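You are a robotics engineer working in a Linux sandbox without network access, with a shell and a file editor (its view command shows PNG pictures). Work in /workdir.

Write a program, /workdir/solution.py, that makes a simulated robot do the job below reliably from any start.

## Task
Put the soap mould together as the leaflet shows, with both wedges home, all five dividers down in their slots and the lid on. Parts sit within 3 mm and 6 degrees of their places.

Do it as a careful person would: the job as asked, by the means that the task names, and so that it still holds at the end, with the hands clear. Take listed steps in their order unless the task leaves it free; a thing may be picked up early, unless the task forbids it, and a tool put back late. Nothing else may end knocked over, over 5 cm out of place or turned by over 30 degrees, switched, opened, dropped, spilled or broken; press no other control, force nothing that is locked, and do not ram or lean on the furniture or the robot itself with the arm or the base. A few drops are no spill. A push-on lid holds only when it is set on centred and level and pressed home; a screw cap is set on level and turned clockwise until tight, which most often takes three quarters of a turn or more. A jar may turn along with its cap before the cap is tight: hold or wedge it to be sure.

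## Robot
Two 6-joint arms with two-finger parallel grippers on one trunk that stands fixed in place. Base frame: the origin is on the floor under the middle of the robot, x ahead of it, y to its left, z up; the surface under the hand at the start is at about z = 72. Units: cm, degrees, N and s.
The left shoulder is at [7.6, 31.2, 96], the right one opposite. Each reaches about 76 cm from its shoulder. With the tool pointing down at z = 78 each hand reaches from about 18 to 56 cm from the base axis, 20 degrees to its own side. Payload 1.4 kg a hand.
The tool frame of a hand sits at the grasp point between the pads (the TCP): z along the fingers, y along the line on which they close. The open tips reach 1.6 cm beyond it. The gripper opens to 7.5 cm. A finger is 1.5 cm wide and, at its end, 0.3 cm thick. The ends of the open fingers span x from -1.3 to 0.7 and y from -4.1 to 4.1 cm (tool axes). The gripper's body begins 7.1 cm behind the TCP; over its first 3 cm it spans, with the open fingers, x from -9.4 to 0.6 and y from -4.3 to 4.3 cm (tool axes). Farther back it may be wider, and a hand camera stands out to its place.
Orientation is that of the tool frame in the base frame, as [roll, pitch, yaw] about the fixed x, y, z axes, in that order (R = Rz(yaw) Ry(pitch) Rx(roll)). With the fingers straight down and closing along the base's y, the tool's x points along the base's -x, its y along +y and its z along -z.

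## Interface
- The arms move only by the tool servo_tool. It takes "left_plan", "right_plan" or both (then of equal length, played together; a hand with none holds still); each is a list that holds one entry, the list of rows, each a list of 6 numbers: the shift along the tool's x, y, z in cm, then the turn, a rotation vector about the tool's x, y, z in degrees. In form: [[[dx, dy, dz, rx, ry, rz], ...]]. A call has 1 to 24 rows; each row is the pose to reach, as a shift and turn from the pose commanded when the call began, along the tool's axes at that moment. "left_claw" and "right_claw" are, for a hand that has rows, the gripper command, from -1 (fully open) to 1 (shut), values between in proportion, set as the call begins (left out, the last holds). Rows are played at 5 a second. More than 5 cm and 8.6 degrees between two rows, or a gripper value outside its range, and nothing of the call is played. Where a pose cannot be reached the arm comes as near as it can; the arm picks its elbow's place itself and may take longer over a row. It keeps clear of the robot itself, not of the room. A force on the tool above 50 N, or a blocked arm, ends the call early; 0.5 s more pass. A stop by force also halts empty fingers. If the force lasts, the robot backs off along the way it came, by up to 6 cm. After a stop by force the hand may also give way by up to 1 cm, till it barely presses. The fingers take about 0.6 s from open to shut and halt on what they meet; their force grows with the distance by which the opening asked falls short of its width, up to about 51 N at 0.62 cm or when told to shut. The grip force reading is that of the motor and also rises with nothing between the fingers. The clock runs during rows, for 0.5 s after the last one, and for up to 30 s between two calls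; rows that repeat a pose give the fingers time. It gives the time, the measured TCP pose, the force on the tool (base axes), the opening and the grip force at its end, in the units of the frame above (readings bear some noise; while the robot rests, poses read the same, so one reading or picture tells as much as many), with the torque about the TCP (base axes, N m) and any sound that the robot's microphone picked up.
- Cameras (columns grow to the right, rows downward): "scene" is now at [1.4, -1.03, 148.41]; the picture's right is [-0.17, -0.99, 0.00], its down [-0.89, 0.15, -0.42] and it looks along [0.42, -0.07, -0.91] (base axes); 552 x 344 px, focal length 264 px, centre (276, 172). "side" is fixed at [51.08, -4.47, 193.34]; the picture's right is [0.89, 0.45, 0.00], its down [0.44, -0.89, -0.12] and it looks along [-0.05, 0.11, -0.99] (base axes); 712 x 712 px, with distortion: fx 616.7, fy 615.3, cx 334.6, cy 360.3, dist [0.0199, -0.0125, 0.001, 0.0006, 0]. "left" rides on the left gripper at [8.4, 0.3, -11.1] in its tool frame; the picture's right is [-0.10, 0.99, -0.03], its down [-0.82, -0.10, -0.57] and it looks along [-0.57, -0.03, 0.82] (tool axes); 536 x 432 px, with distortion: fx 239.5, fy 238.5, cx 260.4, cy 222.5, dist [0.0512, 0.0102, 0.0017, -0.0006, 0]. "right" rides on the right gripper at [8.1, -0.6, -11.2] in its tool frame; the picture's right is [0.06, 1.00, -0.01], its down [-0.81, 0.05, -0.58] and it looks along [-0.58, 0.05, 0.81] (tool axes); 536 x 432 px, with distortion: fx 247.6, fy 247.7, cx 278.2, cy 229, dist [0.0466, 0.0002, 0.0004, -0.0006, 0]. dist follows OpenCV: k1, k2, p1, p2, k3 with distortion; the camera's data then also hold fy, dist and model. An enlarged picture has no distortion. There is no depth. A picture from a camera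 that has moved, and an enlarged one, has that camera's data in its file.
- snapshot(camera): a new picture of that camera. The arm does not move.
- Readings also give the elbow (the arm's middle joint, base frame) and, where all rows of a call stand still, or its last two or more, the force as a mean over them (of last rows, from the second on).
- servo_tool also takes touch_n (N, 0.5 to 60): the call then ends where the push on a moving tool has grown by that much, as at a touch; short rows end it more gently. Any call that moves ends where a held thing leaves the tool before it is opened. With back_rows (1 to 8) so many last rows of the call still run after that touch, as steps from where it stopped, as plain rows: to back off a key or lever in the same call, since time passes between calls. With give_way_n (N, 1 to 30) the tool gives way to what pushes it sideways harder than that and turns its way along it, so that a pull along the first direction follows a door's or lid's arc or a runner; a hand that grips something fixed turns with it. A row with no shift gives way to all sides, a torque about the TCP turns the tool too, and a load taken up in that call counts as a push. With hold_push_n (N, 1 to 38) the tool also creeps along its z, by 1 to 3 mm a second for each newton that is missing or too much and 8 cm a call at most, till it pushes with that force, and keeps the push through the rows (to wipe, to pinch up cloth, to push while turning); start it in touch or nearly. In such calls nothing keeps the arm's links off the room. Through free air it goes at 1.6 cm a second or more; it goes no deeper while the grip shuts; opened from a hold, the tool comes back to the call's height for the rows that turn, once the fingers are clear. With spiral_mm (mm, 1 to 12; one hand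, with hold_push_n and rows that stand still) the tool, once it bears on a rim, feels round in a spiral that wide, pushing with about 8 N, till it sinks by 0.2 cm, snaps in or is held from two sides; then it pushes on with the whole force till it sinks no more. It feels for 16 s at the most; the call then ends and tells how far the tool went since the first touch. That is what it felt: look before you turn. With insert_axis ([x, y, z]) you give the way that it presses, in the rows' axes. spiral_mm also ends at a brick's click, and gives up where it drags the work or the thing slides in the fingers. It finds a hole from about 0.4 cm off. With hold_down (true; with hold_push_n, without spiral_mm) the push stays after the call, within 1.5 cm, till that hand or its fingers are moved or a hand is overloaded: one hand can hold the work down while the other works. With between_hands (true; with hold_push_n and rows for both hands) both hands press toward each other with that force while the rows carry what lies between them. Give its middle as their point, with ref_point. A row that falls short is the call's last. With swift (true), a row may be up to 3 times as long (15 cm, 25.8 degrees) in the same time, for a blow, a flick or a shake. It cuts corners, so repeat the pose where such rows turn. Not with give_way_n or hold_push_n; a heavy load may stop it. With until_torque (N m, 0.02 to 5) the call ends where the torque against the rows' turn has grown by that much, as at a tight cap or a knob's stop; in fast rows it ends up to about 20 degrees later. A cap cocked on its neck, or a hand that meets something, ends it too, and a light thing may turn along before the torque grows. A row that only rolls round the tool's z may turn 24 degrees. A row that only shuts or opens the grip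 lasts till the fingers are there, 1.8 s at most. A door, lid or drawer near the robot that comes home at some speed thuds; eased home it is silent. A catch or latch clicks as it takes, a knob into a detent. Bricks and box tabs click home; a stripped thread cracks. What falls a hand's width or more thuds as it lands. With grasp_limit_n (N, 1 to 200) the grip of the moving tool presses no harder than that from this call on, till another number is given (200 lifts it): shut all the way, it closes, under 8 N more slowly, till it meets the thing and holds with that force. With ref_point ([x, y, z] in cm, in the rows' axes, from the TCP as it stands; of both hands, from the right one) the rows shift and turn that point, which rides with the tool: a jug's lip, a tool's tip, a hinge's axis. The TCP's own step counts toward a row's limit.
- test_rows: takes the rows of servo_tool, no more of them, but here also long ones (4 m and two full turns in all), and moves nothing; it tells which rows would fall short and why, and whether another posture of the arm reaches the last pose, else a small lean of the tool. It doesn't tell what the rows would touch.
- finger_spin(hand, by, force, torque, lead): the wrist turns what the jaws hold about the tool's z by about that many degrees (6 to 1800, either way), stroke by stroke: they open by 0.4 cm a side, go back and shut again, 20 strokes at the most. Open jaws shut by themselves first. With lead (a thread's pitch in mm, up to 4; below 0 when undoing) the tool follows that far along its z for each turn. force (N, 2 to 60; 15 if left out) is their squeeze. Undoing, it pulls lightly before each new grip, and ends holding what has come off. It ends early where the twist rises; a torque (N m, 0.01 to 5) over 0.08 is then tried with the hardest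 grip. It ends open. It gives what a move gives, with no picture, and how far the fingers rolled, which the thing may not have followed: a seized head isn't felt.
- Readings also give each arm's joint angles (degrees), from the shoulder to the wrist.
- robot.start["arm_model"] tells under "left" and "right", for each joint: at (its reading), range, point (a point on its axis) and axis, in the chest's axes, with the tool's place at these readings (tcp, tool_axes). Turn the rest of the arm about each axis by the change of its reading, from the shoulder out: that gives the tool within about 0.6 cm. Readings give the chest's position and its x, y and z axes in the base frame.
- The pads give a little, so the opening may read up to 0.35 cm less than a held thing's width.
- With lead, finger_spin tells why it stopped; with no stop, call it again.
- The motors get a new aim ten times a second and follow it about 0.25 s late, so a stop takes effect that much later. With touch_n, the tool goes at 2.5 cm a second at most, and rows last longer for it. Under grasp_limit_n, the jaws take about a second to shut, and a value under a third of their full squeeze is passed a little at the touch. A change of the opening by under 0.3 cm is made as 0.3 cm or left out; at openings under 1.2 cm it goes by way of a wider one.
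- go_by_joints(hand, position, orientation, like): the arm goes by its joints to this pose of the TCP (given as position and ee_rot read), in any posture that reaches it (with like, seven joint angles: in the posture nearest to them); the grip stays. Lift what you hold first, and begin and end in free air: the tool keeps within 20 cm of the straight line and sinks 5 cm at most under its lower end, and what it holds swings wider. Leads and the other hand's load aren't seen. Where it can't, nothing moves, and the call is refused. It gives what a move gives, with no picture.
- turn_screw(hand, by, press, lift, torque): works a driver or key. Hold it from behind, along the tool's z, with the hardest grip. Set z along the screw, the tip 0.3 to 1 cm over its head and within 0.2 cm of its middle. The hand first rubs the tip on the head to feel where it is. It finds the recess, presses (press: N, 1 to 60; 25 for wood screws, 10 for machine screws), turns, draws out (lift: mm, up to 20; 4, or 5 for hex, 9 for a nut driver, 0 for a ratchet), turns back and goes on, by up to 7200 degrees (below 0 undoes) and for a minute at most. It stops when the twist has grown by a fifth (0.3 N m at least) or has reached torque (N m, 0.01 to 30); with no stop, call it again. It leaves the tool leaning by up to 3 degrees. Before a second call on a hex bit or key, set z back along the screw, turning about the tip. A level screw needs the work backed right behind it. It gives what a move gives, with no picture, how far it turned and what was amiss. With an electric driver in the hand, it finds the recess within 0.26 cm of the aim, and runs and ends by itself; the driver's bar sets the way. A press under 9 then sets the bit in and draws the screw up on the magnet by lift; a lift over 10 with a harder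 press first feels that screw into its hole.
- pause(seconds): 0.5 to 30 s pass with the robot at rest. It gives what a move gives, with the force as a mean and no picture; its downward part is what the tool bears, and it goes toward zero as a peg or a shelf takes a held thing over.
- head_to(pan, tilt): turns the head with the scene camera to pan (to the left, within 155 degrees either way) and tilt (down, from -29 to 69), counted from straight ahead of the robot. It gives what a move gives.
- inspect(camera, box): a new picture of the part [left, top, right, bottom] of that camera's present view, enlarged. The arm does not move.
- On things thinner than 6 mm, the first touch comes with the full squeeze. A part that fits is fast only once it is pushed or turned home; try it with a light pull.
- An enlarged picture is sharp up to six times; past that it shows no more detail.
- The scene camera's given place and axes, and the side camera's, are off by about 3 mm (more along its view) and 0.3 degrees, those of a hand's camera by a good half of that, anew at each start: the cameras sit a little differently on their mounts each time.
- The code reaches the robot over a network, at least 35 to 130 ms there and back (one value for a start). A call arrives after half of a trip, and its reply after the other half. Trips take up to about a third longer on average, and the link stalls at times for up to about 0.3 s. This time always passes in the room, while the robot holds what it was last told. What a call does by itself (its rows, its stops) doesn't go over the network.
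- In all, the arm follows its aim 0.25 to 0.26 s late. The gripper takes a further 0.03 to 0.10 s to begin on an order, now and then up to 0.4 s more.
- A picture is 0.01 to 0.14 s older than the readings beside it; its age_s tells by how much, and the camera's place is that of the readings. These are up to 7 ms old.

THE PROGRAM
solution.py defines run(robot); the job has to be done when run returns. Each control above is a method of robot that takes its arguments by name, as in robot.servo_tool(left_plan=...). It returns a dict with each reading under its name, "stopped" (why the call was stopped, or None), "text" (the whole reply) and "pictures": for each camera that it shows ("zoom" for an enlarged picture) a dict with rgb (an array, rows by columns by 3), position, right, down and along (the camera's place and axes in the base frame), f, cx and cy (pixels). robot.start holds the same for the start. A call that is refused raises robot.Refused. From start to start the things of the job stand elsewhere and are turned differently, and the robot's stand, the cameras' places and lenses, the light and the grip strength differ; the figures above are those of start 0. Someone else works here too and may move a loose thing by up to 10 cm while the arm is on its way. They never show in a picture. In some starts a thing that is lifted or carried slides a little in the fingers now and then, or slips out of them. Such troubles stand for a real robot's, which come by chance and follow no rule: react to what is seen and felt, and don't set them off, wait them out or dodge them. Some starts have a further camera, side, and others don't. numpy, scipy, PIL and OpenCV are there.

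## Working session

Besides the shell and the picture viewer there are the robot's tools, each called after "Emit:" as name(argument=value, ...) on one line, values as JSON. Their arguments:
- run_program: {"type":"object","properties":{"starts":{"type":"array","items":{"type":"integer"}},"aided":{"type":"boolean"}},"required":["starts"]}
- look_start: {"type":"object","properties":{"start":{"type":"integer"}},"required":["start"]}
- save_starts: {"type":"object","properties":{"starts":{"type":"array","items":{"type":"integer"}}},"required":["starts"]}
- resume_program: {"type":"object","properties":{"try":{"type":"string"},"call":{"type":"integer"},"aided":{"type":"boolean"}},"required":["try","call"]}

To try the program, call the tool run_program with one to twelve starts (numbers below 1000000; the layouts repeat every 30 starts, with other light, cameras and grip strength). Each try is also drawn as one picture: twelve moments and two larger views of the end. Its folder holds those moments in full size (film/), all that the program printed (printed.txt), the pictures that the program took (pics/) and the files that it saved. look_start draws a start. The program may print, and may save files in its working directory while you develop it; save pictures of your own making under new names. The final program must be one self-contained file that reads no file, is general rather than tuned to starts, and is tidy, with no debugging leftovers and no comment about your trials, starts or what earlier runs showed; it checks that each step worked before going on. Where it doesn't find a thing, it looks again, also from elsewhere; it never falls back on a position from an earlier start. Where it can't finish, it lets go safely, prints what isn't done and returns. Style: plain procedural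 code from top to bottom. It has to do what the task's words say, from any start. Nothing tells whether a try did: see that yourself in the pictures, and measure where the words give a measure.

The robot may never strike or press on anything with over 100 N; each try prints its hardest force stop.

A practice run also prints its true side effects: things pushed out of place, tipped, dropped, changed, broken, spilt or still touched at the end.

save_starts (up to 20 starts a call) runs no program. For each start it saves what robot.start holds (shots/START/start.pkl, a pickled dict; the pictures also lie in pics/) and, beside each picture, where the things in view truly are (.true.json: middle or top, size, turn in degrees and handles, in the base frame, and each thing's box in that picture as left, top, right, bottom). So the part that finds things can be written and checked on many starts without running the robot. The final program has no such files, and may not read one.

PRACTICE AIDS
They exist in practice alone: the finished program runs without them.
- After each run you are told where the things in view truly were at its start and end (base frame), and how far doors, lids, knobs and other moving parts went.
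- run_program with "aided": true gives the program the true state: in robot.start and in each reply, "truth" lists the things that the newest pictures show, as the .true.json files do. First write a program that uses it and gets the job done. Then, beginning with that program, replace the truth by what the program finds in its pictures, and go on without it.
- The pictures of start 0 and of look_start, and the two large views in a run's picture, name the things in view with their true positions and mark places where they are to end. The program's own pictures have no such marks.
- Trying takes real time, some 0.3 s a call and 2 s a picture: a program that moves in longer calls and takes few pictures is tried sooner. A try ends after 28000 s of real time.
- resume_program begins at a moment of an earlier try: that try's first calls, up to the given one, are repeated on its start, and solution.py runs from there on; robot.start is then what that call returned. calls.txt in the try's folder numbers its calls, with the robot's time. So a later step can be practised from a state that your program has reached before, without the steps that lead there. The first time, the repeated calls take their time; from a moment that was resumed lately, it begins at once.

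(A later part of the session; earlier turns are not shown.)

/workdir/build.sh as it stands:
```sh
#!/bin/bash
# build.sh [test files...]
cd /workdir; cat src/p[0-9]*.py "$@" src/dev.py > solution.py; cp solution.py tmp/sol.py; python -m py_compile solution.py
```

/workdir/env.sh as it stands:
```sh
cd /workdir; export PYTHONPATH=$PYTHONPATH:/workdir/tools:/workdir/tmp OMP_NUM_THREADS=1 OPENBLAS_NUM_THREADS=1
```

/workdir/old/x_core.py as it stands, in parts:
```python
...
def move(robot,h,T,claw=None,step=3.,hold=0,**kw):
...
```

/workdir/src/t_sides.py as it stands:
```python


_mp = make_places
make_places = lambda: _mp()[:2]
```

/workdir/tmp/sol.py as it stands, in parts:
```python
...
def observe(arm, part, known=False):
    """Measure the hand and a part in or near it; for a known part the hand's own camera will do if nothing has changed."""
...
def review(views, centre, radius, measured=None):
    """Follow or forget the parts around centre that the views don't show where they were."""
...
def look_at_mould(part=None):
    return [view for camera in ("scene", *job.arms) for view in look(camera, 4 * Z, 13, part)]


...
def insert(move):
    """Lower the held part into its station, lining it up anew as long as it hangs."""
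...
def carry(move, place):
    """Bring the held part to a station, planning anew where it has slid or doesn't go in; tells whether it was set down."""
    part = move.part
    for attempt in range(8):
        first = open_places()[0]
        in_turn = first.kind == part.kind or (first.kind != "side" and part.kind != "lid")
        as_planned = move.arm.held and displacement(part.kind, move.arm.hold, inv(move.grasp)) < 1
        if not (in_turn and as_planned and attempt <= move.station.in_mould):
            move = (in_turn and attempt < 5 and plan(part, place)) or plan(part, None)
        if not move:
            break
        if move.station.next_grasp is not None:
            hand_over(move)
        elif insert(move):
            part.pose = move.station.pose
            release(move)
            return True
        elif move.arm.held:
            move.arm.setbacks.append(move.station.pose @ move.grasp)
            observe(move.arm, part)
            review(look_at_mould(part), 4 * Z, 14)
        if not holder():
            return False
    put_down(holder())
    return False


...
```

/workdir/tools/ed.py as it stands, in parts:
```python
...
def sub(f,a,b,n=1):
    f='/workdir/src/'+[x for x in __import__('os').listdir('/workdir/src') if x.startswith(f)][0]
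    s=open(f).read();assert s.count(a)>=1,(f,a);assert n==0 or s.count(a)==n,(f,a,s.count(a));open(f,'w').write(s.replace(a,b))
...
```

```bash
. /workdir/env.sh; cd /workdir; cat src/p5_vision.py src/p6_parts.py
```

```text
# ---------------------------------------------------------------- pictures and edges

def given_pose(picture):
    axes = np.column_stack([picture["right"], picture["down"], picture["along"]])
    return pose(picture["position"], Rotation.from_matrix(axes).as_rotvec(degrees=True))


def project(view, points):
    local = (points - view.pose[:3, 3]) @ view.pose[:3, :3]
    return local[..., :2] / np.maximum(local[..., 2:], 1e-3) * view.f + view.centre


def in_frame(view, pixels, border=4):
    return ((pixels > border) & (pixels < view.size - 1 - border)).all(-1)


def lookup(image, pixels):
    """Interpolated values at an (n, m, 2) array of pixels."""
    chunks = np.array_split(pixels.astype(np.float32), 1 + len(pixels) // 30000)
    return np.concatenate([cv2.remap(image, c, None, cv2.INTER_LINEAR, borderMode=cv2.BORDER_REPLICATE) for c in chunks])


def camera_now(camera):
    if camera == "scene":
        return job.head_trim @ camera_at(camera, job.head, job.model)
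    arm = job.arms[camera]
    return arm.trim @ camera_at(camera, arm.joints, job.model)


def photograph(camera, target=None, radius=None):
    """An undistorted view that is filled by a ball around target; None if that is out of sight."""
    lens = job.robot.start["pictures"][camera]
    size = np.array(lens["rgb"].shape[1::-1])
    view = Record(camera=camera, target=target, pose=camera_now(camera), size=size,
                  f=lens["f"], centre=np.array([lens["cx"], lens["cy"]]))
    middle = half = size / 2
    if target is not None:
        middle = project(view, target)
        if not in_frame(view, middle):
            return None
        depth = (target - view.pose[:3, 3]) @ view.pose[:3, 2]
        half = size / 2 * np.clip(2 * view.f * radius / depth / size[1], 1 / 6, 1)
        middle = np.clip(middle, half, size - half)
    picture = job.robot.inspect(camera=camera, box=[*map(float, middle - half), *map(float, middle + half)])["pictures"]["zoom"]
    view.f, view.centre = picture["f"], np.array([picture["cx"], picture["cy"]]) - 0.5
    view.size = np.array(picture["rgb"].shape[1::-1])
    view.image = np.log(cv2.GaussianBlur(picture["rgb"].astype(np.float32), (0, 0), 0.8) + 20)
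    if camera == "scene":
        view.reading = job.head = given_pose(picture)
    else:
        arm = job.arms[camera]
        view.reading = arm.joints = inverse(arm, given_pose(picture) @ inv(arm.given_mount))
    view.pose = camera_now(camera)
    view.robot = [(shape, inv(view.pose) @ frame) for shape, frame in robot_bodies()]
    view.tints = {}
    return view


def robot_bodies():
    bodies = []
    for arm in job.arms.values():
        bodies += hand_bodies(tool_now(arm), arm.opening)
        bodies += [(shape, inv(mould_frame(job.model)) @ frame) for shape, frame in zip(job.links, link_frames(arm, arm.joints))]
    return bodies


def in_sight(view, points, bodies):
    """Indices of the points that are in the picture and hidden neither by the bodies nor by the robot."""
    kept = np.flatnonzero(in_frame(view, project(view, points)))
    screens = [(shape, view.pose @ frame, 0.1, 1.5) for shape, frame in view.robot] + [(*b, -0.004, 0) for b in bodies]
    for shape, frame, margin, around_lens in screens:
        back = inv(frame)
        local, eye = moved(back, points[kept]), (back @ view.pose)[:3, 3]
        centres = np.array([piece.mean(0) for piece in shape.pieces])
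        radii = np.array([norm(piece - piece.mean(0), axis=1).max() for piece in shape.pieces]) + 0.2
        along = unit(local - eye) @ (centres - eye).T
        at_eye = shape.planes @ np.append(eye, 1) - margin
        ray, piece = np.nonzero((((centres - eye) ** 2).sum(1) - along ** 2 < radii ** 2) & (at_eye.max(1) > around_lens))
        planes = shape.planes[piece]
        start = np.einsum("nfk,nk->nf", planes[..., :3], local[ray]) + planes[..., 3] - margin
        slope = at_eye[piece] - start
        cut = -start / np.where(np.abs(slope) < 1e-9, 1e-9, slope)
        enter, leave = np.where(slope < 0, cut, 0).max(1, initial=0), np.where(slope >= 0, cut, 1).min(1, initial=1)
        kept = np.delete(kept, ray[enter < leave])
    return kept


def outline(view, bodies, others, most=900):
    """Points on the edges of the bodies that should show in the view, with the edges' directions."""
    points, runs = [], []
    for shape, frame in bodies:
        ray = unit((inv(frame) @ view.pose)[:3, 3] - shape.rim)
        sharp = (shape.flanks[:, 0] * shape.flanks[:, 1]).sum(1) < 0.85
        contour = (shape.flanks * ray[:, None]).sum(2).prod(1) < 0
        shown = (sharp | contour) & (np.abs((unit(shape.runs) * ray).sum(1)) < 0.97)
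        points.append(moved(frame, shape.rim[shown]))
        runs.append(unit(shape.runs[shown]) @ frame[:3, :3].T)
    points, runs = np.vstack(points), np.vstack(runs)
    kept = job.rng.permutation(in_sight(view, points, bodies + others))[:most]
    return points[kept], runs[kept]


def cross_sections(view, points, runs, centre, spread, least):
    """Edge strength along a line across each edge point, and how a step of the pose shifts the point on it."""
    pixels = project(view, points)
    along = unit(project(view, points + 0.01 * runs) - pixels)
    across = along[:, ::-1] * [-1, 1]
    nudges = [X, Y, Z] + [np.cross(np.radians(axis), points - centre) for axis in (X, Y, Z)] + [points * Z]
    slope = np.stack([((project(view, points + 1e-3 * n) - pixels) * across).sum(1) * 1e3 for n in nudges], 1) * spread
    reach = int(np.clip(3 * np.percentile(norm(slope, axis=1), 70), least, 48))
    line = pixels[:, None] + np.arange(-reach - 1, reach + 2)[:, None] * across[:, None]
    logs = sum(lookup(view.image, line + k * along[:, None]) for k in (-2.25, -0.75, 0.75, 2.25)) / 4
    depth = (points - view.pose[:3, 3]) @ view.pose[:3, 2]
    return Record(slope=slope, reach=reach, noise=np.hypot(0.5, 0.015 * view.f / depth),
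                  contrast=norm(logs[:, 2:] - logs[:, :-2], axis=2),
                  step=norm(np.exp(logs[:, 2:]) - np.exp(logs[:, :-2]), axis=2))


def coarse_step(sections):
    """A cross-entropy search for the step, in units of the spread, that puts most points on edges."""
    mean, root = np.zeros(7), 1.3 * np.eye(7)
    for fineness in (9, 12, 16, 22, 30, 45):
        trials = mean + job.rng.normal(size=(1200, 7)) @ root.T
        score, count = 0, 0
        for s in sections:
            strength, width = np.minimum(s.contrast[:400] / 0.25, 1), max(s.reach / fineness, 0.6)
            ridges = ndimage.gaussian_filter1d(strength, width) - 0.8 * ndimage.gaussian_filter1d(strength, 3 * width)
            ridges[:, [0, -1]] = 0
            index = np.clip(trials @ s.slope[:400].T + s.reach + 0.5, 0, 2 * s.reach).astype(int)
            score = score + ridges[np.arange(len(ridges)), index].sum(1)
            count += len(ridges)
        best = trials[np.argsort(0.001 * (trials ** 2).sum(1) - score / count)[:40]]
        mean, root = best.mean(0), np.linalg.cholesky(1.2 * np.cov(best.T))
    return best[:8].mean(0)


def fine_step(sections, offset):
    """Least squares on the nearest edges. Gives the step and, for each view, which points found an edge."""
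    step = np.zeros(7)
    for window in (3.5, 3, 2.5, 2, 2):
        matrix, vector, found = np.eye(7), -offset - step, []
        for s in sections:
            before, at, after = s.step[:, :-2], s.step[:, 1:-1], s.step[:, 2:]
            peak = (at >= before) & (at > after)
            place = np.arange(1 - s.reach, s.reach) + peak * (before - after) / np.minimum(2 * (before - 2 * at + after), -1e-6)
            miss = (place - (s.slope @ step)[:, None]) / s.noise[:, None]
            trust = peak * np.clip((s.contrast[:, 1:-1] - 0.03) / 0.17, 0, 1) * np.exp(-0.5 * (miss / window) ** 2)
            miss, trust = miss[np.arange(len(miss)), trust.argmax(1)], trust.max(1)
            slope = s.slope / s.noise[:, None]
            matrix += 0.3 * (slope.T * trust) @ slope
            vector += 0.3 * (slope.T * trust) @ miss
            found.append((trust > 0.1) & (np.abs(miss) < 1.7))
        step += np.linalg.solve(matrix, vector)
    return step, found, np.sqrt(np.diag(inv(matrix)))


def align(views, bodies, others, centre, shift, turn, taller=1e-6):
    """The motion that lays the bodies' edges on the edges in the views.

    shift, turn and taller tell how far off the bodies may be. share is the part of the edge
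    points that then lie on an edge, and doubt what remains open about shift and turn.
    """
    spread = np.concatenate([shift * np.ones(3), turn * np.ones(3), [taller]])
    total = np.zeros(7)
    seen = []
    for width in (1, 0.3, 0, 0):
        motion = twist(total * spread, centre)
        if width:
            placed = [(shape, motion @ frame) for shape, frame in bodies]
            seen = [(view, *outline(view, placed, others), motion) for view in views]
        sections = [cross_sections(view, moved(motion @ inv(then), points) * (1 + total[6] * spread[6] * Z), runs,
                                   centre, spread * (width or 1e-3), 6)
                    for view, points, runs, then in seen if len(points) > 5]
        if not sections:
            return Record(motion=np.eye(4), share=0.0, shares=[], count=0, taller=0.0, doubt=spread[:6])
        if width:
            total += width * coarse_step(sections)
        else:
            for s in sections:
                s.slope *= 1e3
            step, found, doubt = fine_step(sections, total)
            total += step
    return Record(motion=twist(total * spread, centre), share=np.concatenate(found).mean(), shares=[f.mean() for f in found],
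                  count=sum(map(len, found)), taller=total[6] * spread[6], doubt=(doubt * spread)[:6])


def locate(view, target, shift, turn, left_out=None, jump_cost=0):
    """Correct the view's pose on the scenery; tells whether that worked."""
    loose = [body(left_out)] if left_out else []
    expected, best = view.pose, None
    for attempt in range(12 if shift > 1 else 3):
        view.pose = twist(min(attempt, 1) * np.repeat([shift, turn], 3) * job.rng.normal(size=6), target) @ expected
        fit = align([view], scenery(left_out), loose, target, shift, turn)
        fit.pose = inv(fit.motion) @ view.pose
        jump = norm(moved(fit.pose @ inv(expected), target) - target)
        fit.trust = fit.share - 12 / (1 + fit.count) - jump_cost * jump
        if best is None or fit.trust > best.trust:
            best = fit
        if best.trust > 0.62:
            break
    view.share, view.count, view.doubt = best.share, best.count, best.doubt
    view.pose = best.pose if best.trust > 0.4 else expected
    return best.trust > 0.4


def follow_board(motion):
    """The board can slide on the table; motion is how the resting head seems to have moved."""
    step = difference(motion, np.eye(4)) * [1, 1, 0, 0, 0, 1]
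    if norm(step[:2]) > 0.25 or abs(step[5]) > 0.5:
        for fix in job.fixes:
            fix.pose = twist(step, 0 * Z) @ fix.pose
        calibrate()
        for arm in job.arms.values():
            arm.trim = np.eye(4)


def learn_from(view, target):
    """Calibrate with a located view, and keep what calibration doesn't explain as the camera's trim."""
    depth = norm(target - view.pose[:3, 3])
    repeats = [fix for fix in job.fixes if fix.camera == view.camera and np.abs(fix.reading - view.reading).max() < 3]
    if repeats and view.camera == "scene" and view.share > 0.6:
        follow_board(view.pose @ inv(repeats[0].pose))
    if not repeats and view.doubt[3:].max() < 0.2:
        job.fixes.append(Record(camera=view.camera, reading=view.reading, pose=view.pose, depth=depth))
        calibrate()
    trim = view.pose @ inv(camera_at(view.camera, view.reading, job.model))
    if view.camera == "scene":
        job.head_trim = trim
    else:
        job.arms[view.camera].trim = trim


# ---------------------------------------------------------------- finding parts

COUNTS = {"side": 2, "lid": 1, "end board": 2, "wedge": 2, "divider": 5}
# The middle and the radius of the area of the board that is searched first.
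STORES = {"side": (-26.6, 1.4, 5), "lid": (27, 6, 13), "end board": (-29, -12, 8), "wedge": (-10, -11, 20), "divider": (25, -13, 15)}
# Log odds of pale wood, dark, brown wood, white and red, from log R/G, log G/B and log G against the board's.
COLOUR_SLOPES = np.array([(0, 0, 0), (50, -68, -3), (83, -4, 9), (0, -49, 0.5), (115, -35, 10)])
COLOUR_LEVELS = np.array([0, -7.5, -5, -4, -14.5])
LEAST_QUALITY = {"side": 0.48, "lid": 0.55, "end board": 0.52, "divider": 0.42, "wedge": 0.58}
COLOURS = {"side": 2, "lid": 2, "end board": 2, "divider": 3, "wedge": 4}


def tint(view, kind):
    """For each pixel, how likely it has the colour of this kind of part."""
    if not view.tints:
        skin = job.shapes["board"].skin
        skin = skin[(np.abs(skin[:, 2]) < 0.01) & ((skin[:, 0] < 14) | (skin[:, 1] < -10))]
        skin = skin[in_sight(view, skin, scenery())]
        if len(skin) > 30:
            job.board_colour[view.camera] = np.median(lookup(view.image, project(view, skin)[:, None]), axis=(0, 1))
        board = job.board_colour.get(view.camera, np.median(view.image[::8, ::8], axis=(0, 1)))
        slopes = COLOUR_SLOPES @ [(1, -1, 0), (0, 1, -1), (0, 1, 0)]
        odds = np.tensordot(slopes.astype(np.float32), view.image, (1, 2))
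        odds += (COLOUR_LEVELS - slopes @ board)[:, None, None]
        odds = np.exp(odds - odds.max(0))
        view.tints = dict(enumerate(odds / odds.sum(0)))
    return view.tints[COLOURS[kind]]


def rests(kind):
    """The poses in which a part can lie on a level top, with its origin above the top's."""
    corners = np.vstack(job.shapes[kind].pieces)
    turns = {"lid": [(0, 0, 0)],
             "side": [(0, 0, 0), (90, 0, 0), (-90, 0, 0)],
             "wedge": [(0, 0, 0), (0, 90, 0), (0, -90, 0), (-90, 0, 0), (57, 0, 0), (180, 0, 0)]}
    frames = pose(turn=turns.get(kind, [(0, 0, 0), (90, 0, 0)]))
    frames[:, 2, 3] = -moved(frames, corners)[..., 2].min(1)
    return frames


def nearness(view, bodies):
    """For each pixel, one over the depth at which it meets the bodies."""
    result = np.zeros(view.size[::-1], np.float32)
    for shape, frame in bodies:
        for corners, planes in zip(shape.pieces, shape.planes @ inv(frame) @ view.pose):
            corners, planes = moved(frame, corners), np.unique(planes, axis=0)
            pixels = np.clip(project(view, corners), 0, view.size).astype(int)
            (left, top), (right, bottom) = pixels.min(0), pixels.max(0)
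            if planes[:, 3].max() > 1.5 and left < right and top < bottom:
                a, b, c = np.float32(-planes[:, :3] / planes[:, 3:]).T[..., None, None]
                y, x = np.ogrid[top:bottom, left:right]
                near = a * np.float32((x - view.centre[0]) / view.f) + (b * np.float32((y - view.centre[1]) / view.f) + c)
                front, back = near[planes[:, 3] > 0].min(0), near[planes[:, 3] < 0].max(0)
                result[top:bottom, left:right] = np.maximum(result[top:bottom, left:right], front * (front > back))
    return result


def clues(view, kind, *left_out):
    """What known things don't explain: the part's colour, and the distance to edges of each of twelve directions."""
    known = scenery(*left_out)
    hand = cv2.dilate(nearness(view, [(shape, view.pose @ frame) for shape, frame in view.robot]), np.ones((9, 9)))
    shapes = [id(job.shapes[other]) for other in COLOURS if COLOURS[other] == COLOURS[kind]]
    alike = nearness(view, [(shape, frame) for shape, frame in known if id(shape) in shapes])
    near = np.maximum(nearness(view, known), hand)
    dx, dy = cv2.Sobel(view.image, -1, 1, 0), cv2.Sobel(view.image, -1, 0, 1)
    edges = cv2.Canny((500 * dx).astype(np.int16), (500 * dy).astype(np.int16), 90, 180, L2gradient=True)
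    points, runs = outline(view, known, [], None)
    dashes = project(view, np.stack([points - 0.3 * runs, points + 0.3 * runs], 1))
    cv2.polylines(edges, np.rint(dashes).astype(np.int32), False, 0, 2)
    angle = np.degrees(np.arctan2(-2 * (dx * dy).sum(2), (dy * dy - dx * dx).sum(2))) / 2
    distance = []
    for middle in np.arange(7.5, 180, 15):
        far = np.ones_like(edges)
        far[edges > 0] = np.abs((angle[edges > 0] - middle + 90) % 180 - 90) > 16
        distance.append(cv2.distanceTransform(far, cv2.DIST_L2, 3).clip(0, 250).astype(np.uint8))
    return Record(view=view, colour=np.minimum(tint(view, kind), np.where(alike > 0.99 * near, np.float32(0.3), 1)), near=near,
                  distance=np.array(distance), scale=view.f / norm(view.target - view.pose[:3, 3]))


def rough_match(clue, shape, frames, blur):
    """For each pose, sums and counts of: colour on the faces, a fall of colour across the contour, edges on edges."""
    view, n = clue.view, 72
    lens = np.array([(view.f, 0, view.centre[0], 0), (0, view.f, view.centre[1], 0), (0, 0, 1, 0)]) @ inv(view.pose)
    matrix = (lens @ frames).astype(np.float32).transpose(1, 0, 2)
    x, y, depth = matrix[..., :3] @ np.float32(np.vstack([shape.rim[:n], shape.skin[:24]])).T + matrix[..., 3:]
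    x, y = x / np.maximum(depth, 1), y / np.maximum(depth, 1)
    near, colour, fall_x, fall_y = cv2.remap(clue.maps, x, y, cv2.INTER_NEAREST, borderValue=9).transpose(2, 0, 1)
    clear = (near * (depth - 0.4) < 1) & (depth > 1)
    x, y, flanks = x[:, :n], y[:, :n], shape.flanks[:n].transpose(1, 0, 2)
    dx, dy, dz = matrix[..., :3] @ np.float32(np.cross(*flanks)).T
    angle = np.arctan2(dy - y * dz, dx - x * dz)
    eye = np.einsum("nij,ni->nj", frames[:, :3, :3], view.pose[:3, 3] - frames[:, :3, 3])
    a, b = (np.float32(eye @ flank.T > (flank * shape.rim[:n]).sum(1)) for flank in flanks)
    contour = (a - b) * clear[:, :n]
    edge = np.abs(contour) + a * b * clear[:, :n] * (flanks.prod(0).sum(1) < 0.85)
    distance = clue.distance[(angle * (12 / np.pi) + 12).astype(int) % 12,
                             y.clip(0, view.size[1] - 1).astype(int), x.clip(0, view.size[0] - 1).astype(int)]
    terms = (colour[:, n:] * clear[:, n:], contour * (fall_y[:, :n] * np.cos(angle) - fall_x[:, :n] * np.sin(angle)),
             edge * np.maximum(1 - distance / np.float32(1.5 + 1.5 * blur * clue.scale), 0), clear[:, n:], np.abs(contour), edge)
    return np.array([term.sum(1) for term in terms])


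def likely_poses(kind, evidence, centre, radius, upright):
    """Random poses, mostly of rest, that lie where all views show the part's colour."""
    count, rng, lying, shape = 80000, job.rng, rests(kind), job.shapes[kind]
    reach = radius + norm(shape.rim, axis=1).max()
    low, high = np.maximum((-52, -32, -1), centre - reach), np.minimum((52, 26, 11), centre + reach)
    spots = low + 0.5 * np.moveaxis(np.indices(np.maximum(2 * (high - low), 1).astype(int)), 0, -1)
    votes, seen = 0, 0
    for clue in evidence:
        flat = spots.reshape(len(spots), -1, 3)
        maps = np.dstack([clue.near, cv2.dilate(clue.colour, np.ones((5, 5)))])
        near, colour = cv2.remap(maps, np.float32(project(clue.view, flat)), None, cv2.INTER_NEAREST, borderValue=9).transpose(2, 0, 1)
        clear = np.abs(near * ((flat - clue.view.pose[:3, 3]) @ clue.view.pose[:3, 2] - 0.4)) < 1
        votes, seen = votes + colour * clear, seen + clear
    volume = ((votes + 0.1) / (seen + 0.5)).reshape(spots.shape[:3]) * (height_map([])[cells(spots)] < 0)
    weight = (volume ** 3 * (norm((spots - centre)[..., :2], axis=-1) < radius)).ravel() + 1e-9
    middles = spots.reshape(-1, 3)[rng.choice(len(weight), count, p=weight / weight.sum())] + rng.normal(0, 0.3, (count, 3))
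    frames = turned(Z, rng.uniform(0, 360, count)) @ lying[rng.integers(0, 1 if upright else len(lying), count)]
    frames[:, :2, 3] = middles[:, :2]
    if not upright:
        frames[1::3, 2, 3] = middles[1::3, 2]
        frames[::3] = pose(middles[::3], Rotation.random(len(middles[::3]), rng).as_rotvec(degrees=True))
    probes = moved(frames, shape.skin[:20] * 0.95)
    inner = ndimage.map_coordinates(volume, (2 * (probes - low)).T, order=0).mean(0)
    return frames[np.argsort(-inner - rng.uniform(0, 0.4 * inner.max(), count))[:8000]]


def in_plane(steps, normal):
    """What remains of the steps for a thing that can only slide and turn in a plane."""
    along = np.outer(normal, normal)
    return np.concatenate([steps[..., :3] - steps[..., :3] @ along, steps[..., 3:] @ along], -1)


def rough_search(shape, evidence, frames, confined, normal=Z):
    """A few distinct poses that fit the views, bred from the given ones; they may be confined to their plane."""
    radius = norm(shape.rim, axis=1).mean()
    for blur, keep, rounds in ((0.5, 120, 5), (0.25, 40, 6), (0.1, 10, 7)):
        showing = [in_frame(clue.view, project(clue.view, frames[:, :3, 3])).mean() for clue in evidence]
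        active = [clue for clue, share in zip(evidence, showing) if share >= 0.1 * max(showing)]
        for clue in active:
            soft = cv2.GaussianBlur(clue.colour, (0, 0), blur * clue.scale) * np.float32(-2.5 * blur * clue.scale)
            clue.maps = np.dstack([clue.near, clue.colour, *np.gradient(soft)[::-1]])
        trials = frames[:, None]
        for done in range(rounds + 1):
            sums = sum(rough_match(clue, shape, trials.reshape(-1, 4, 4), blur) for clue in active)
            score = ([0.5, 1, 1] @ (sums[:3] / (sums[3:] + 15))).reshape(trials.shape[:2])
            frames = trials[np.arange(len(trials)), score.argmax(1)][np.argsort(-score.max(1))]
            if not done:
                frames = distinct(frames, shape, keep, 2 * blur)
            steps = job.rng.normal(size=(len(frames), 8 + 400 // keep, 6)) * np.repeat([blur, np.degrees(blur / radius)], 3)
            flat = np.s_[:, ::1 if confined else 2]
            steps[flat] = in_plane(steps[flat], normal)
            steps[:, 0] = 0
            trials = twist(steps, frames[:, None, :3, 3]) @ frames[:, None]
    return distinct(frames, shape, 3, 0.5)


def distinct(frames, shape, count, apart):
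    """The first so many poses that differ from each other."""
    marks = moved(frames[:20 * count], shape.rim[:8])
    kept, free = [], np.ones(len(marks), bool)
    while free.any() and len(kept) < count:
        kept.append(free.argmax())
        free &= norm(marks - marks[kept[-1]], axis=-1).max(1) > apart
    return frames[kept]


def overlap(part, others, depth=0.12):
    """The share of the part that lies inside other bodies."""
    shape = job.shapes[part.kind]
    points = moved(part.pose, shape.skin[:150] - depth * shape.facing[:150])
    return np.any([inside(other.planes, moved(inv(frame), points)) for other, frame in others], 0).mean()


def refit(part, views, shift, turn, start=None):
    """The part as the views show it, starting from its pose or from start, with a quality from about 0 to 1."""
    others = scenery(part)
    part = Record(kind=part.kind, pose=part.pose if start is None else start)
    views = [view for view in views if in_frame(view, project(view, moved(part.pose, job.shapes[part.kind].rim[:20]))).any()]
    fit = align(views, [body(part)], others, part.pose[:3, 3], shift, turn)
    fit.kind, fit.pose = part.kind, fit.motion @ part.pose
    skin = moved(fit.pose, job.shapes[part.kind].skin[:120])
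    colours = [np.zeros(1)]
    for view in views:
        shown = in_sight(view, skin, others + [body(fit)])
        colours.append(lookup(tint(view, part.kind), project(view, skin)[:, None])[shown, 0])
    fit.colour = np.concatenate(colours).mean()
    fit.quality = fit.share * min(1, 0.3 + fit.colour * 1.4) - overlap(fit, others) - (skin[:, 2] < -1.4).mean()
    return fit


def hunt(kind, views, centre, radius, guesses=()):
    """Look for one more part of this kind within radius of centre; adds it to job.parts."""
    around = centre + grid(span(radius / 2), span(radius / 2), [0])
    evidence = [clues(view, kind) for view in views if in_frame(view, project(view, around)).any()]
    if not evidence:
        return None
    fits = [refit(Record(kind=kind, pose=frame), views, 0.1, 1) for frame in guesses]
    for upright in (True, False):
        frames = likely_poses(kind, evidence, centre, radius, upright)
        frames = rough_search(job.shapes[kind], evidence, frames, upright and kind != "lid")
        fits += [refit(Record(kind=kind, pose=frame), views, 0.15, 2) for frame in frames]
        best = max(fits, key=lambda fit: fit.quality)
        for angle in {"side": [180], "wedge": [90, 180, 270]}.get(kind, []):
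            fits.append(refit(Record(kind=kind, pose=best.pose @ turned(Z, angle)), views, 0.15, 2))
        best = max(fits, key=lambda fit: fit.quality)
        if best.quality > (0.75 if kind == "wedge" else 0.5):
            break
    if best.quality < LEAST_QUALITY[kind] + 0.04 + 8 / (1 + best.count):
        return None
    job.parts.append(Record(kind=kind, pose=best.pose, quality=best.quality, place=None, misses=0))
    return job.parts[-1]
```

```bash
. /workdir/env.sh; cd /workdir; cat src/p8_survey.py; cat tools/ed.py; cat tools/sm.py; cat tools/lg.sh; cat tools/moves.py; free -m; nproc; df -h /workdir
```

```text
# ---------------------------------------------------------------- getting to know the workplace

def start_job(robot):
    job.robot, job.rng = robot, np.random.default_rng(0)
    job.model, job.fixes, job.parts, job.arms, job.board_colour = np.zeros(len(MODEL_SPREAD)), [], [], {}, {}
    job.head, job.head_trim = given_pose(robot.start["pictures"]["scene"]), np.eye(4)
    make_shapes()
    for name, side, first in (("left", 1, 11), ("right", -1, 29)):
        mount = inv(read_pose(robot.start, name)) @ given_pose(robot.start["pictures"][name])
        job.arms[name] = Record(name=name, side=side, shoulder=np.array([6.0, 30 * side, 96]), terms=slice(first, first + 18),
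                                given_mount=mount, mount=mount, trim=np.eye(4), sag=np.zeros(6), held=None, in_step=True, setbacks=[])
    take_readings(robot.start)
    height = 11 + min(robot.start[name + "_position"][2] for name in job.arms)
    for arm in job.arms.values():
        arm.command = arm.joints
        above = forward(arm, arm.joints) @ turned(Y, -20)
        above[2, 3] = height
        aside = pose((28, 50 * arm.side, height)) @ turned(Z, 42 * arm.side) @ turned(Y, 150)
        play(arm, paced(arm, [arm.joints, inverse(arm, above), inverse(arm, aside)], 4), OPEN)


def aimed_tools(arm, eyes, target, pitch, roll):
    """Tool poses with the camera at the eyes and the target pitch degrees above the picture's middle."""
    along = unit(target - eyes)
    axis = np.cross(Z, along)
    cameras = pose(eyes, unit(axis) * np.degrees(np.arccos(along[..., 2:]))) @ turned(Z, roll) @ turned(X, -pitch)
    return cameras @ inv(arm.mount)


def park_joints(arm):
    """High up at the robot's side, where the hand doesn't hide the board and its camera sees the mould."""
    eyes = moved(inv(mould_frame(job.model)), job.rng.uniform((12, 34, 0), (40, 62, 0), (6000, 3)) * [1, arm.side, 1])
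    eyes[:, 2] = job.rng.uniform(34, 48, len(eyes))
    tools = aimed_tools(arm, eyes, 3 * Z, 24, job.rng.uniform(0, 360, len(eyes)))
    joints = joints_for(arm, tools)
    points = moved(tools, hand_points(OPEN)[::12])
    head = camera_now("scene")[:3, 3]
    shadow = head + (points - head) * head[2] / (head[2] - points[..., 2:])
    hides = np.minimum(42 - np.abs(shadow[..., 0]), shadow[..., 1] + 22).max(1)
    low = TALL_THINGS + 2 - points[..., 2].min(1)
    inward = 30 - (arm.side * moved(mould_frame(job.model), points)[..., 1]).min(1)
    cost = effort(arm, tools) + np.abs(joints[:, 5]) / 100 + norm(eyes, axis=1) / 20 + np.maximum([hides / 3, 2 * low, inward], 0).sum(0)
    return joints[np.argmin(cost)]


def park(arm):
    if np.abs(arm.park - arm.joints).max() > 6:
        travel(arm, tool_at(arm, arm.park))


def park_both():
    for arm in job.arms.values():
        park(arm)


def viewpoint(arm, target, direction, distance, clearance):
    """A tool pose that shows target from about that direction."""
    count = 3000
    directions = unit(unit(np.array(direction, float)) + 0.3 * job.rng.normal(size=(count, 3)))
    eyes = target + directions * distance * job.rng.uniform(1, 1.25, (count, 1))
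    tools = aimed_tools(arm, eyes, target, 21, job.rng.uniform(0, 360, count))
    joints = joints_for(arm, tools)
    points = moved(tools, hand_points(OPEN)[::5])
    gap = headroom(ndimage.maximum_filter(height_map(scenery()), 31), points)
    gap = np.minimum(gap - 3, points[..., 2].min(1) - clearance)
    cost = effort(arm, tools) + 5 * norm(directions - unit(np.array(direction, float)), axis=1) + 3 * np.maximum(-gap, 0)
    return tools[np.argmin(cost + np.abs(joints - arm.joints).max(1) / 100)]


def find_board():
    """Look for the dark base on the pale board with the head's camera."""
    base = grid(np.linspace(-10, 10, 7), np.linspace(-6.5, 6.5, 5), [2.5])
    pale = np.vstack([grid(np.linspace(-12, 12, 7), (-11, -15, -19), [0]), grid((-14, 14.5), np.linspace(-8, 8, 5), [0]),
                      grid(np.linspace(-10, 10, 5), [12], [0])])
    pattern = np.append(-np.ones(len(base)), np.ones(len(pale)))
    trials = grid(np.arange(30, 80, 1.5), np.arange(-42, 42, 1.5), np.arange(62, 88, 6), np.arange(-130, -49, 5))
    for pan, tilt in ((0, 58), (25, 58), (-25, 58), (0, 45)):
        take_readings(job.robot.head_to(pan=pan, tilt=tilt))
        job.model[:4] = 0
        view = photograph("scene")
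        light = cv2.GaussianBlur(view.image[..., 1], (0, 0), 1.2)
        match = []
        for chunk in np.array_split(trials, 30):
            values = lookup(light, project(view, moved(mould_frame(chunk), np.vstack([base, pale]))))
            match.extend(values @ (pattern - pattern.mean()) / (values.std(1) + 0.15))
        match = np.array(match)
        for _ in range(3):
            job.model[:4] = best = trials[match.argmax()]
            match[norm(trials[:, :2] - best[:2], axis=1) < 8] = -np.inf
            close = photograph("scene", -5 * Y, 26)
            if close is None:
                continue
            for _ in range(3):
                close.pose = camera_now("scene")
                fit = align([close], scenery(), [], 0 * Z, np.array([1.2, 2, 3]), np.array([0.3, 0.3, 2.5]), 0.03)
                found = mould_frame(job.model) @ fit.motion
                job.model[:4] = *found[:3, 3], np.degrees(np.arctan2(found[1, 0], found[0, 0]))
            close.pose = camera_now("scene")
            if locate(close, 0 * Z, 0.4, 0.3):
                learn_from(close, 0 * Z)
                return True
    return False


def survey():
    """Calibrate both arms and the shapes' scale on views from several sides; gives those views."""
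    views = []
    for arm in job.arms.values():
        s = -arm.side
        wishes = (((0, -2, 2), (0.3 * s, -0.6, 1)), ((0, -2, 2), (0.8 * s, -0.3, 1)), ((4 * s, -9, 1), (-0.4 * s, -0.5, 1)),
                  ((21 * s, -9, 2), (-0.5 * s, -0.2, 1)), ((23 * s, 0, 2), (0, -0.5, 1)), ((23 * s, -10, 2), (0.25 * s, -0.3, 1)))
        error = 3.0
        for target, direction in np.array(wishes, float):
            travel(arm, viewpoint(arm, target, direction, 28, 13))
            view = photograph(arm.name, target, 17)
            if view is None:
                continue
            views.append(view)
            if locate(view, target, 0.7 * error, error) and view.share > 0.52:
                learn_from(view, target)
                error = 1.0
                fit = align([view], scenery(), [], target, 0.5, 0.5, 0.04 if abs(target[0]) < 10 and len(views) < 3 else 1e-6)
                rescale(views, fit.taller)
        arm.park = park_joints(arm)
        park(arm)
    of_mould = [view for view in views if abs(view.target[0]) < 10 and view.share > 0.52]
    rescale(views, np.median([0] + [align([v], scenery(), [], v.target, 0.5, 0.5, 0.02).taller for v in of_mould]))
    views += [photograph("scene", np.array([x, -4.0, 2]), 16) for x in (0, -24, 24)]
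    views += [photograph(name, -4 * Y, 20) for name in job.arms]
    return [view for view in views if view is not None]


def forget(part):
    job.parts = [other for other in job.parts if other is not part]


def missing(kind):
    return COUNTS[kind] - sum(part.kind == kind for part in job.parts)


def find_parts(views):
    """Parts that are found help to locate the views, and better views to find the parts."""
    for _ in range(2):
        for view in views:
            view.pose = camera_at(view.camera, view.reading, job.model)
        located = [view for view in views if locate(view, view.target, 0.7, 0.7) and view.share > 0.5]
        job.fixes = []
        for view in located:
            learn_from(view, view.target)
        rescale(views, 0)
        job.head_trim = np.eye(4)
        for part in job.parts:
            fit = refit(part, located, 0.15, 1.5)
            part.pose, part.quality = fit.pose, fit.quality
            if fit.quality < 0.65:
                forget(part)
        for kind, (x, y, radius) in STORES.items():
            for _ in range(missing(kind)):
                hunt(kind, located, job.scale * (x, y, 2), radius)


import re
def sub(f,a,b,n=1):
    f='/workdir/src/'+[x for x in __import__('os').listdir('/workdir/src') if x.startswith(f)][0]
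    s=open(f).read();assert s.count(a)>=1,(f,a);assert n==0 or s.count(a)==n,(f,a,s.count(a));open(f,'w').write(s.replace(a,b))
def fn(f,text,name=None):
    """replace top-level functions by name (first def in text decides the place)"""
    f='/workdir/src/'+[x for x in __import__('os').listdir('/workdir/src') if x.startswith(f)][0]
    name=name or re.search(r'^def (\w+)',text,re.M).group(1);s=open(f).read()
    m=re.search(r'^def %s\(.*?\n\n\n(?=\S|\Z)'%name,s,re.M|re.S);assert m,name
    open(f,'w').write(s[:m.start()]+text.strip('\n')+'\n\n\n'+s[m.end():])
def rm(f,name):
    f='/workdir/src/'+[x for x in __import__('os').listdir('/workdir/src') if x.startswith(f)][0]
    s=open(f).read();m=re.search(r'^def %s\(.*?\n\n\n(?=\S|\Z)'%name,s,re.M|re.S);assert m,name
    open(f,'w').write(s[:m.start()]+s[m.end():])
"""one line a run"""
import sys,re
for d in sys.argv[1:]:
    o=[]
    for l in open(d+'/dbg.txt'):
        w=l.split('] ',1)[-1].split()
        if not w: continue
        if w[0]=='PICK': m=re.search(r'lean (\S+) (\S+)',l);o.append(' '+w[1][0]+('L' if 'left' in w else 'R')+('(%d,%d)'%(abs(float(m[1])),abs(float(m[2]))) if float(m[1]) or float(m[2]) else ''))
        elif w[0]=='picked' and w[1]=='False': o.append('!pick')
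        elif w[0]=='sink': o.append('x' if w[1]=='False' else '~'*(int(w[2])-1))
        elif w[0]=='line_up' and w[1]=='False': o.append('!line')
        elif w[0]=='FILLED': o.append('.')
        elif w[0] in('UNSEATED','SEARCH','STOPPED','TEXT','Traceback','ASIDE','HANDOVER','PUSH'): o.append('<%s@%s>'%(w[0] if w[0]!='TEXT' else [k for k in('thud','click','crack','short') if k in l][0],l[1:].split()[0]))
    print(d.split('/')[-1],''.join(o),re.search(r'\[.*?\]',l)[0])
#!/bin/bash
# lg.sh run_start from to
grep -v '  locate' /workdir/runs/${1/_/_start}/dbg.txt | awk -v a=$2 -v b=$3 '{n=substr($1,2)+0; if(n>=a&&n<=b) print}' | sed -E 's/ t[0-9]+ c[0-9]+ w[0-9]+//; s/ +/ /g; s/TEXT.*\(row/TEXT (row/; s/(left|right) joints allow.*//; s/\b0\./\./g' | cut -c1-190
"""when the board or an untouched part moved, and high forces"""
from dv import *
for run in sys.argv[1:]:
    try: L=load(run)
    except Exception: continue
    last=None;o=[];lastn=0
    for n,(name,kw,r) in enumerate(L.log):
        for t in r.get('truth') or []:
            if t['name']=='mould base':
                c=np.r_[t['centre'][:2],t['yaw']]
                if last is not None and (np.abs(c-last)>[.15,.15,.5]).any(): o.append('%d-%d:%s'%(lastn,n,c-last))
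                last=c;lastn=n
    F=[]
    for n,(name,kw,r) in enumerate(L.log):
        for a in('left','right'):
            if a+'_plan' in kw and norm(r[a+'_wrist_force'][:2])>7: F.append('%d:%s'%(n,np.round(r[a+'_wrist_force'])))
    print(run,*o,'\n    F',*F[:14])
               total        used        free      shared  buff/cache   available
Mem:            3983         326        3665          13         224        3657
Swap:              0           0           0
1
Filesystem      Size  Used Avail Use% Mounted on
/dev/vda        252G  4.5G   77G   6% /
```

```bash
. /workdir/env.sh; cd /workdir; cp -r src bak/src_017b; python - <<'E'
import sys; sys.path.insert(0,'tools')
from ed import *
sub('p9c',"""            observe(move.arm, part)
            review(look_at_mould(part), 4 * Z, 14)
""","""            if observe(move.arm, part) and part.kind != "lid":
                review(look_at_mould(part), 4 * Z, 14)
""")
E
./build.sh src/t_sides.py
```

```text
(no output)
```

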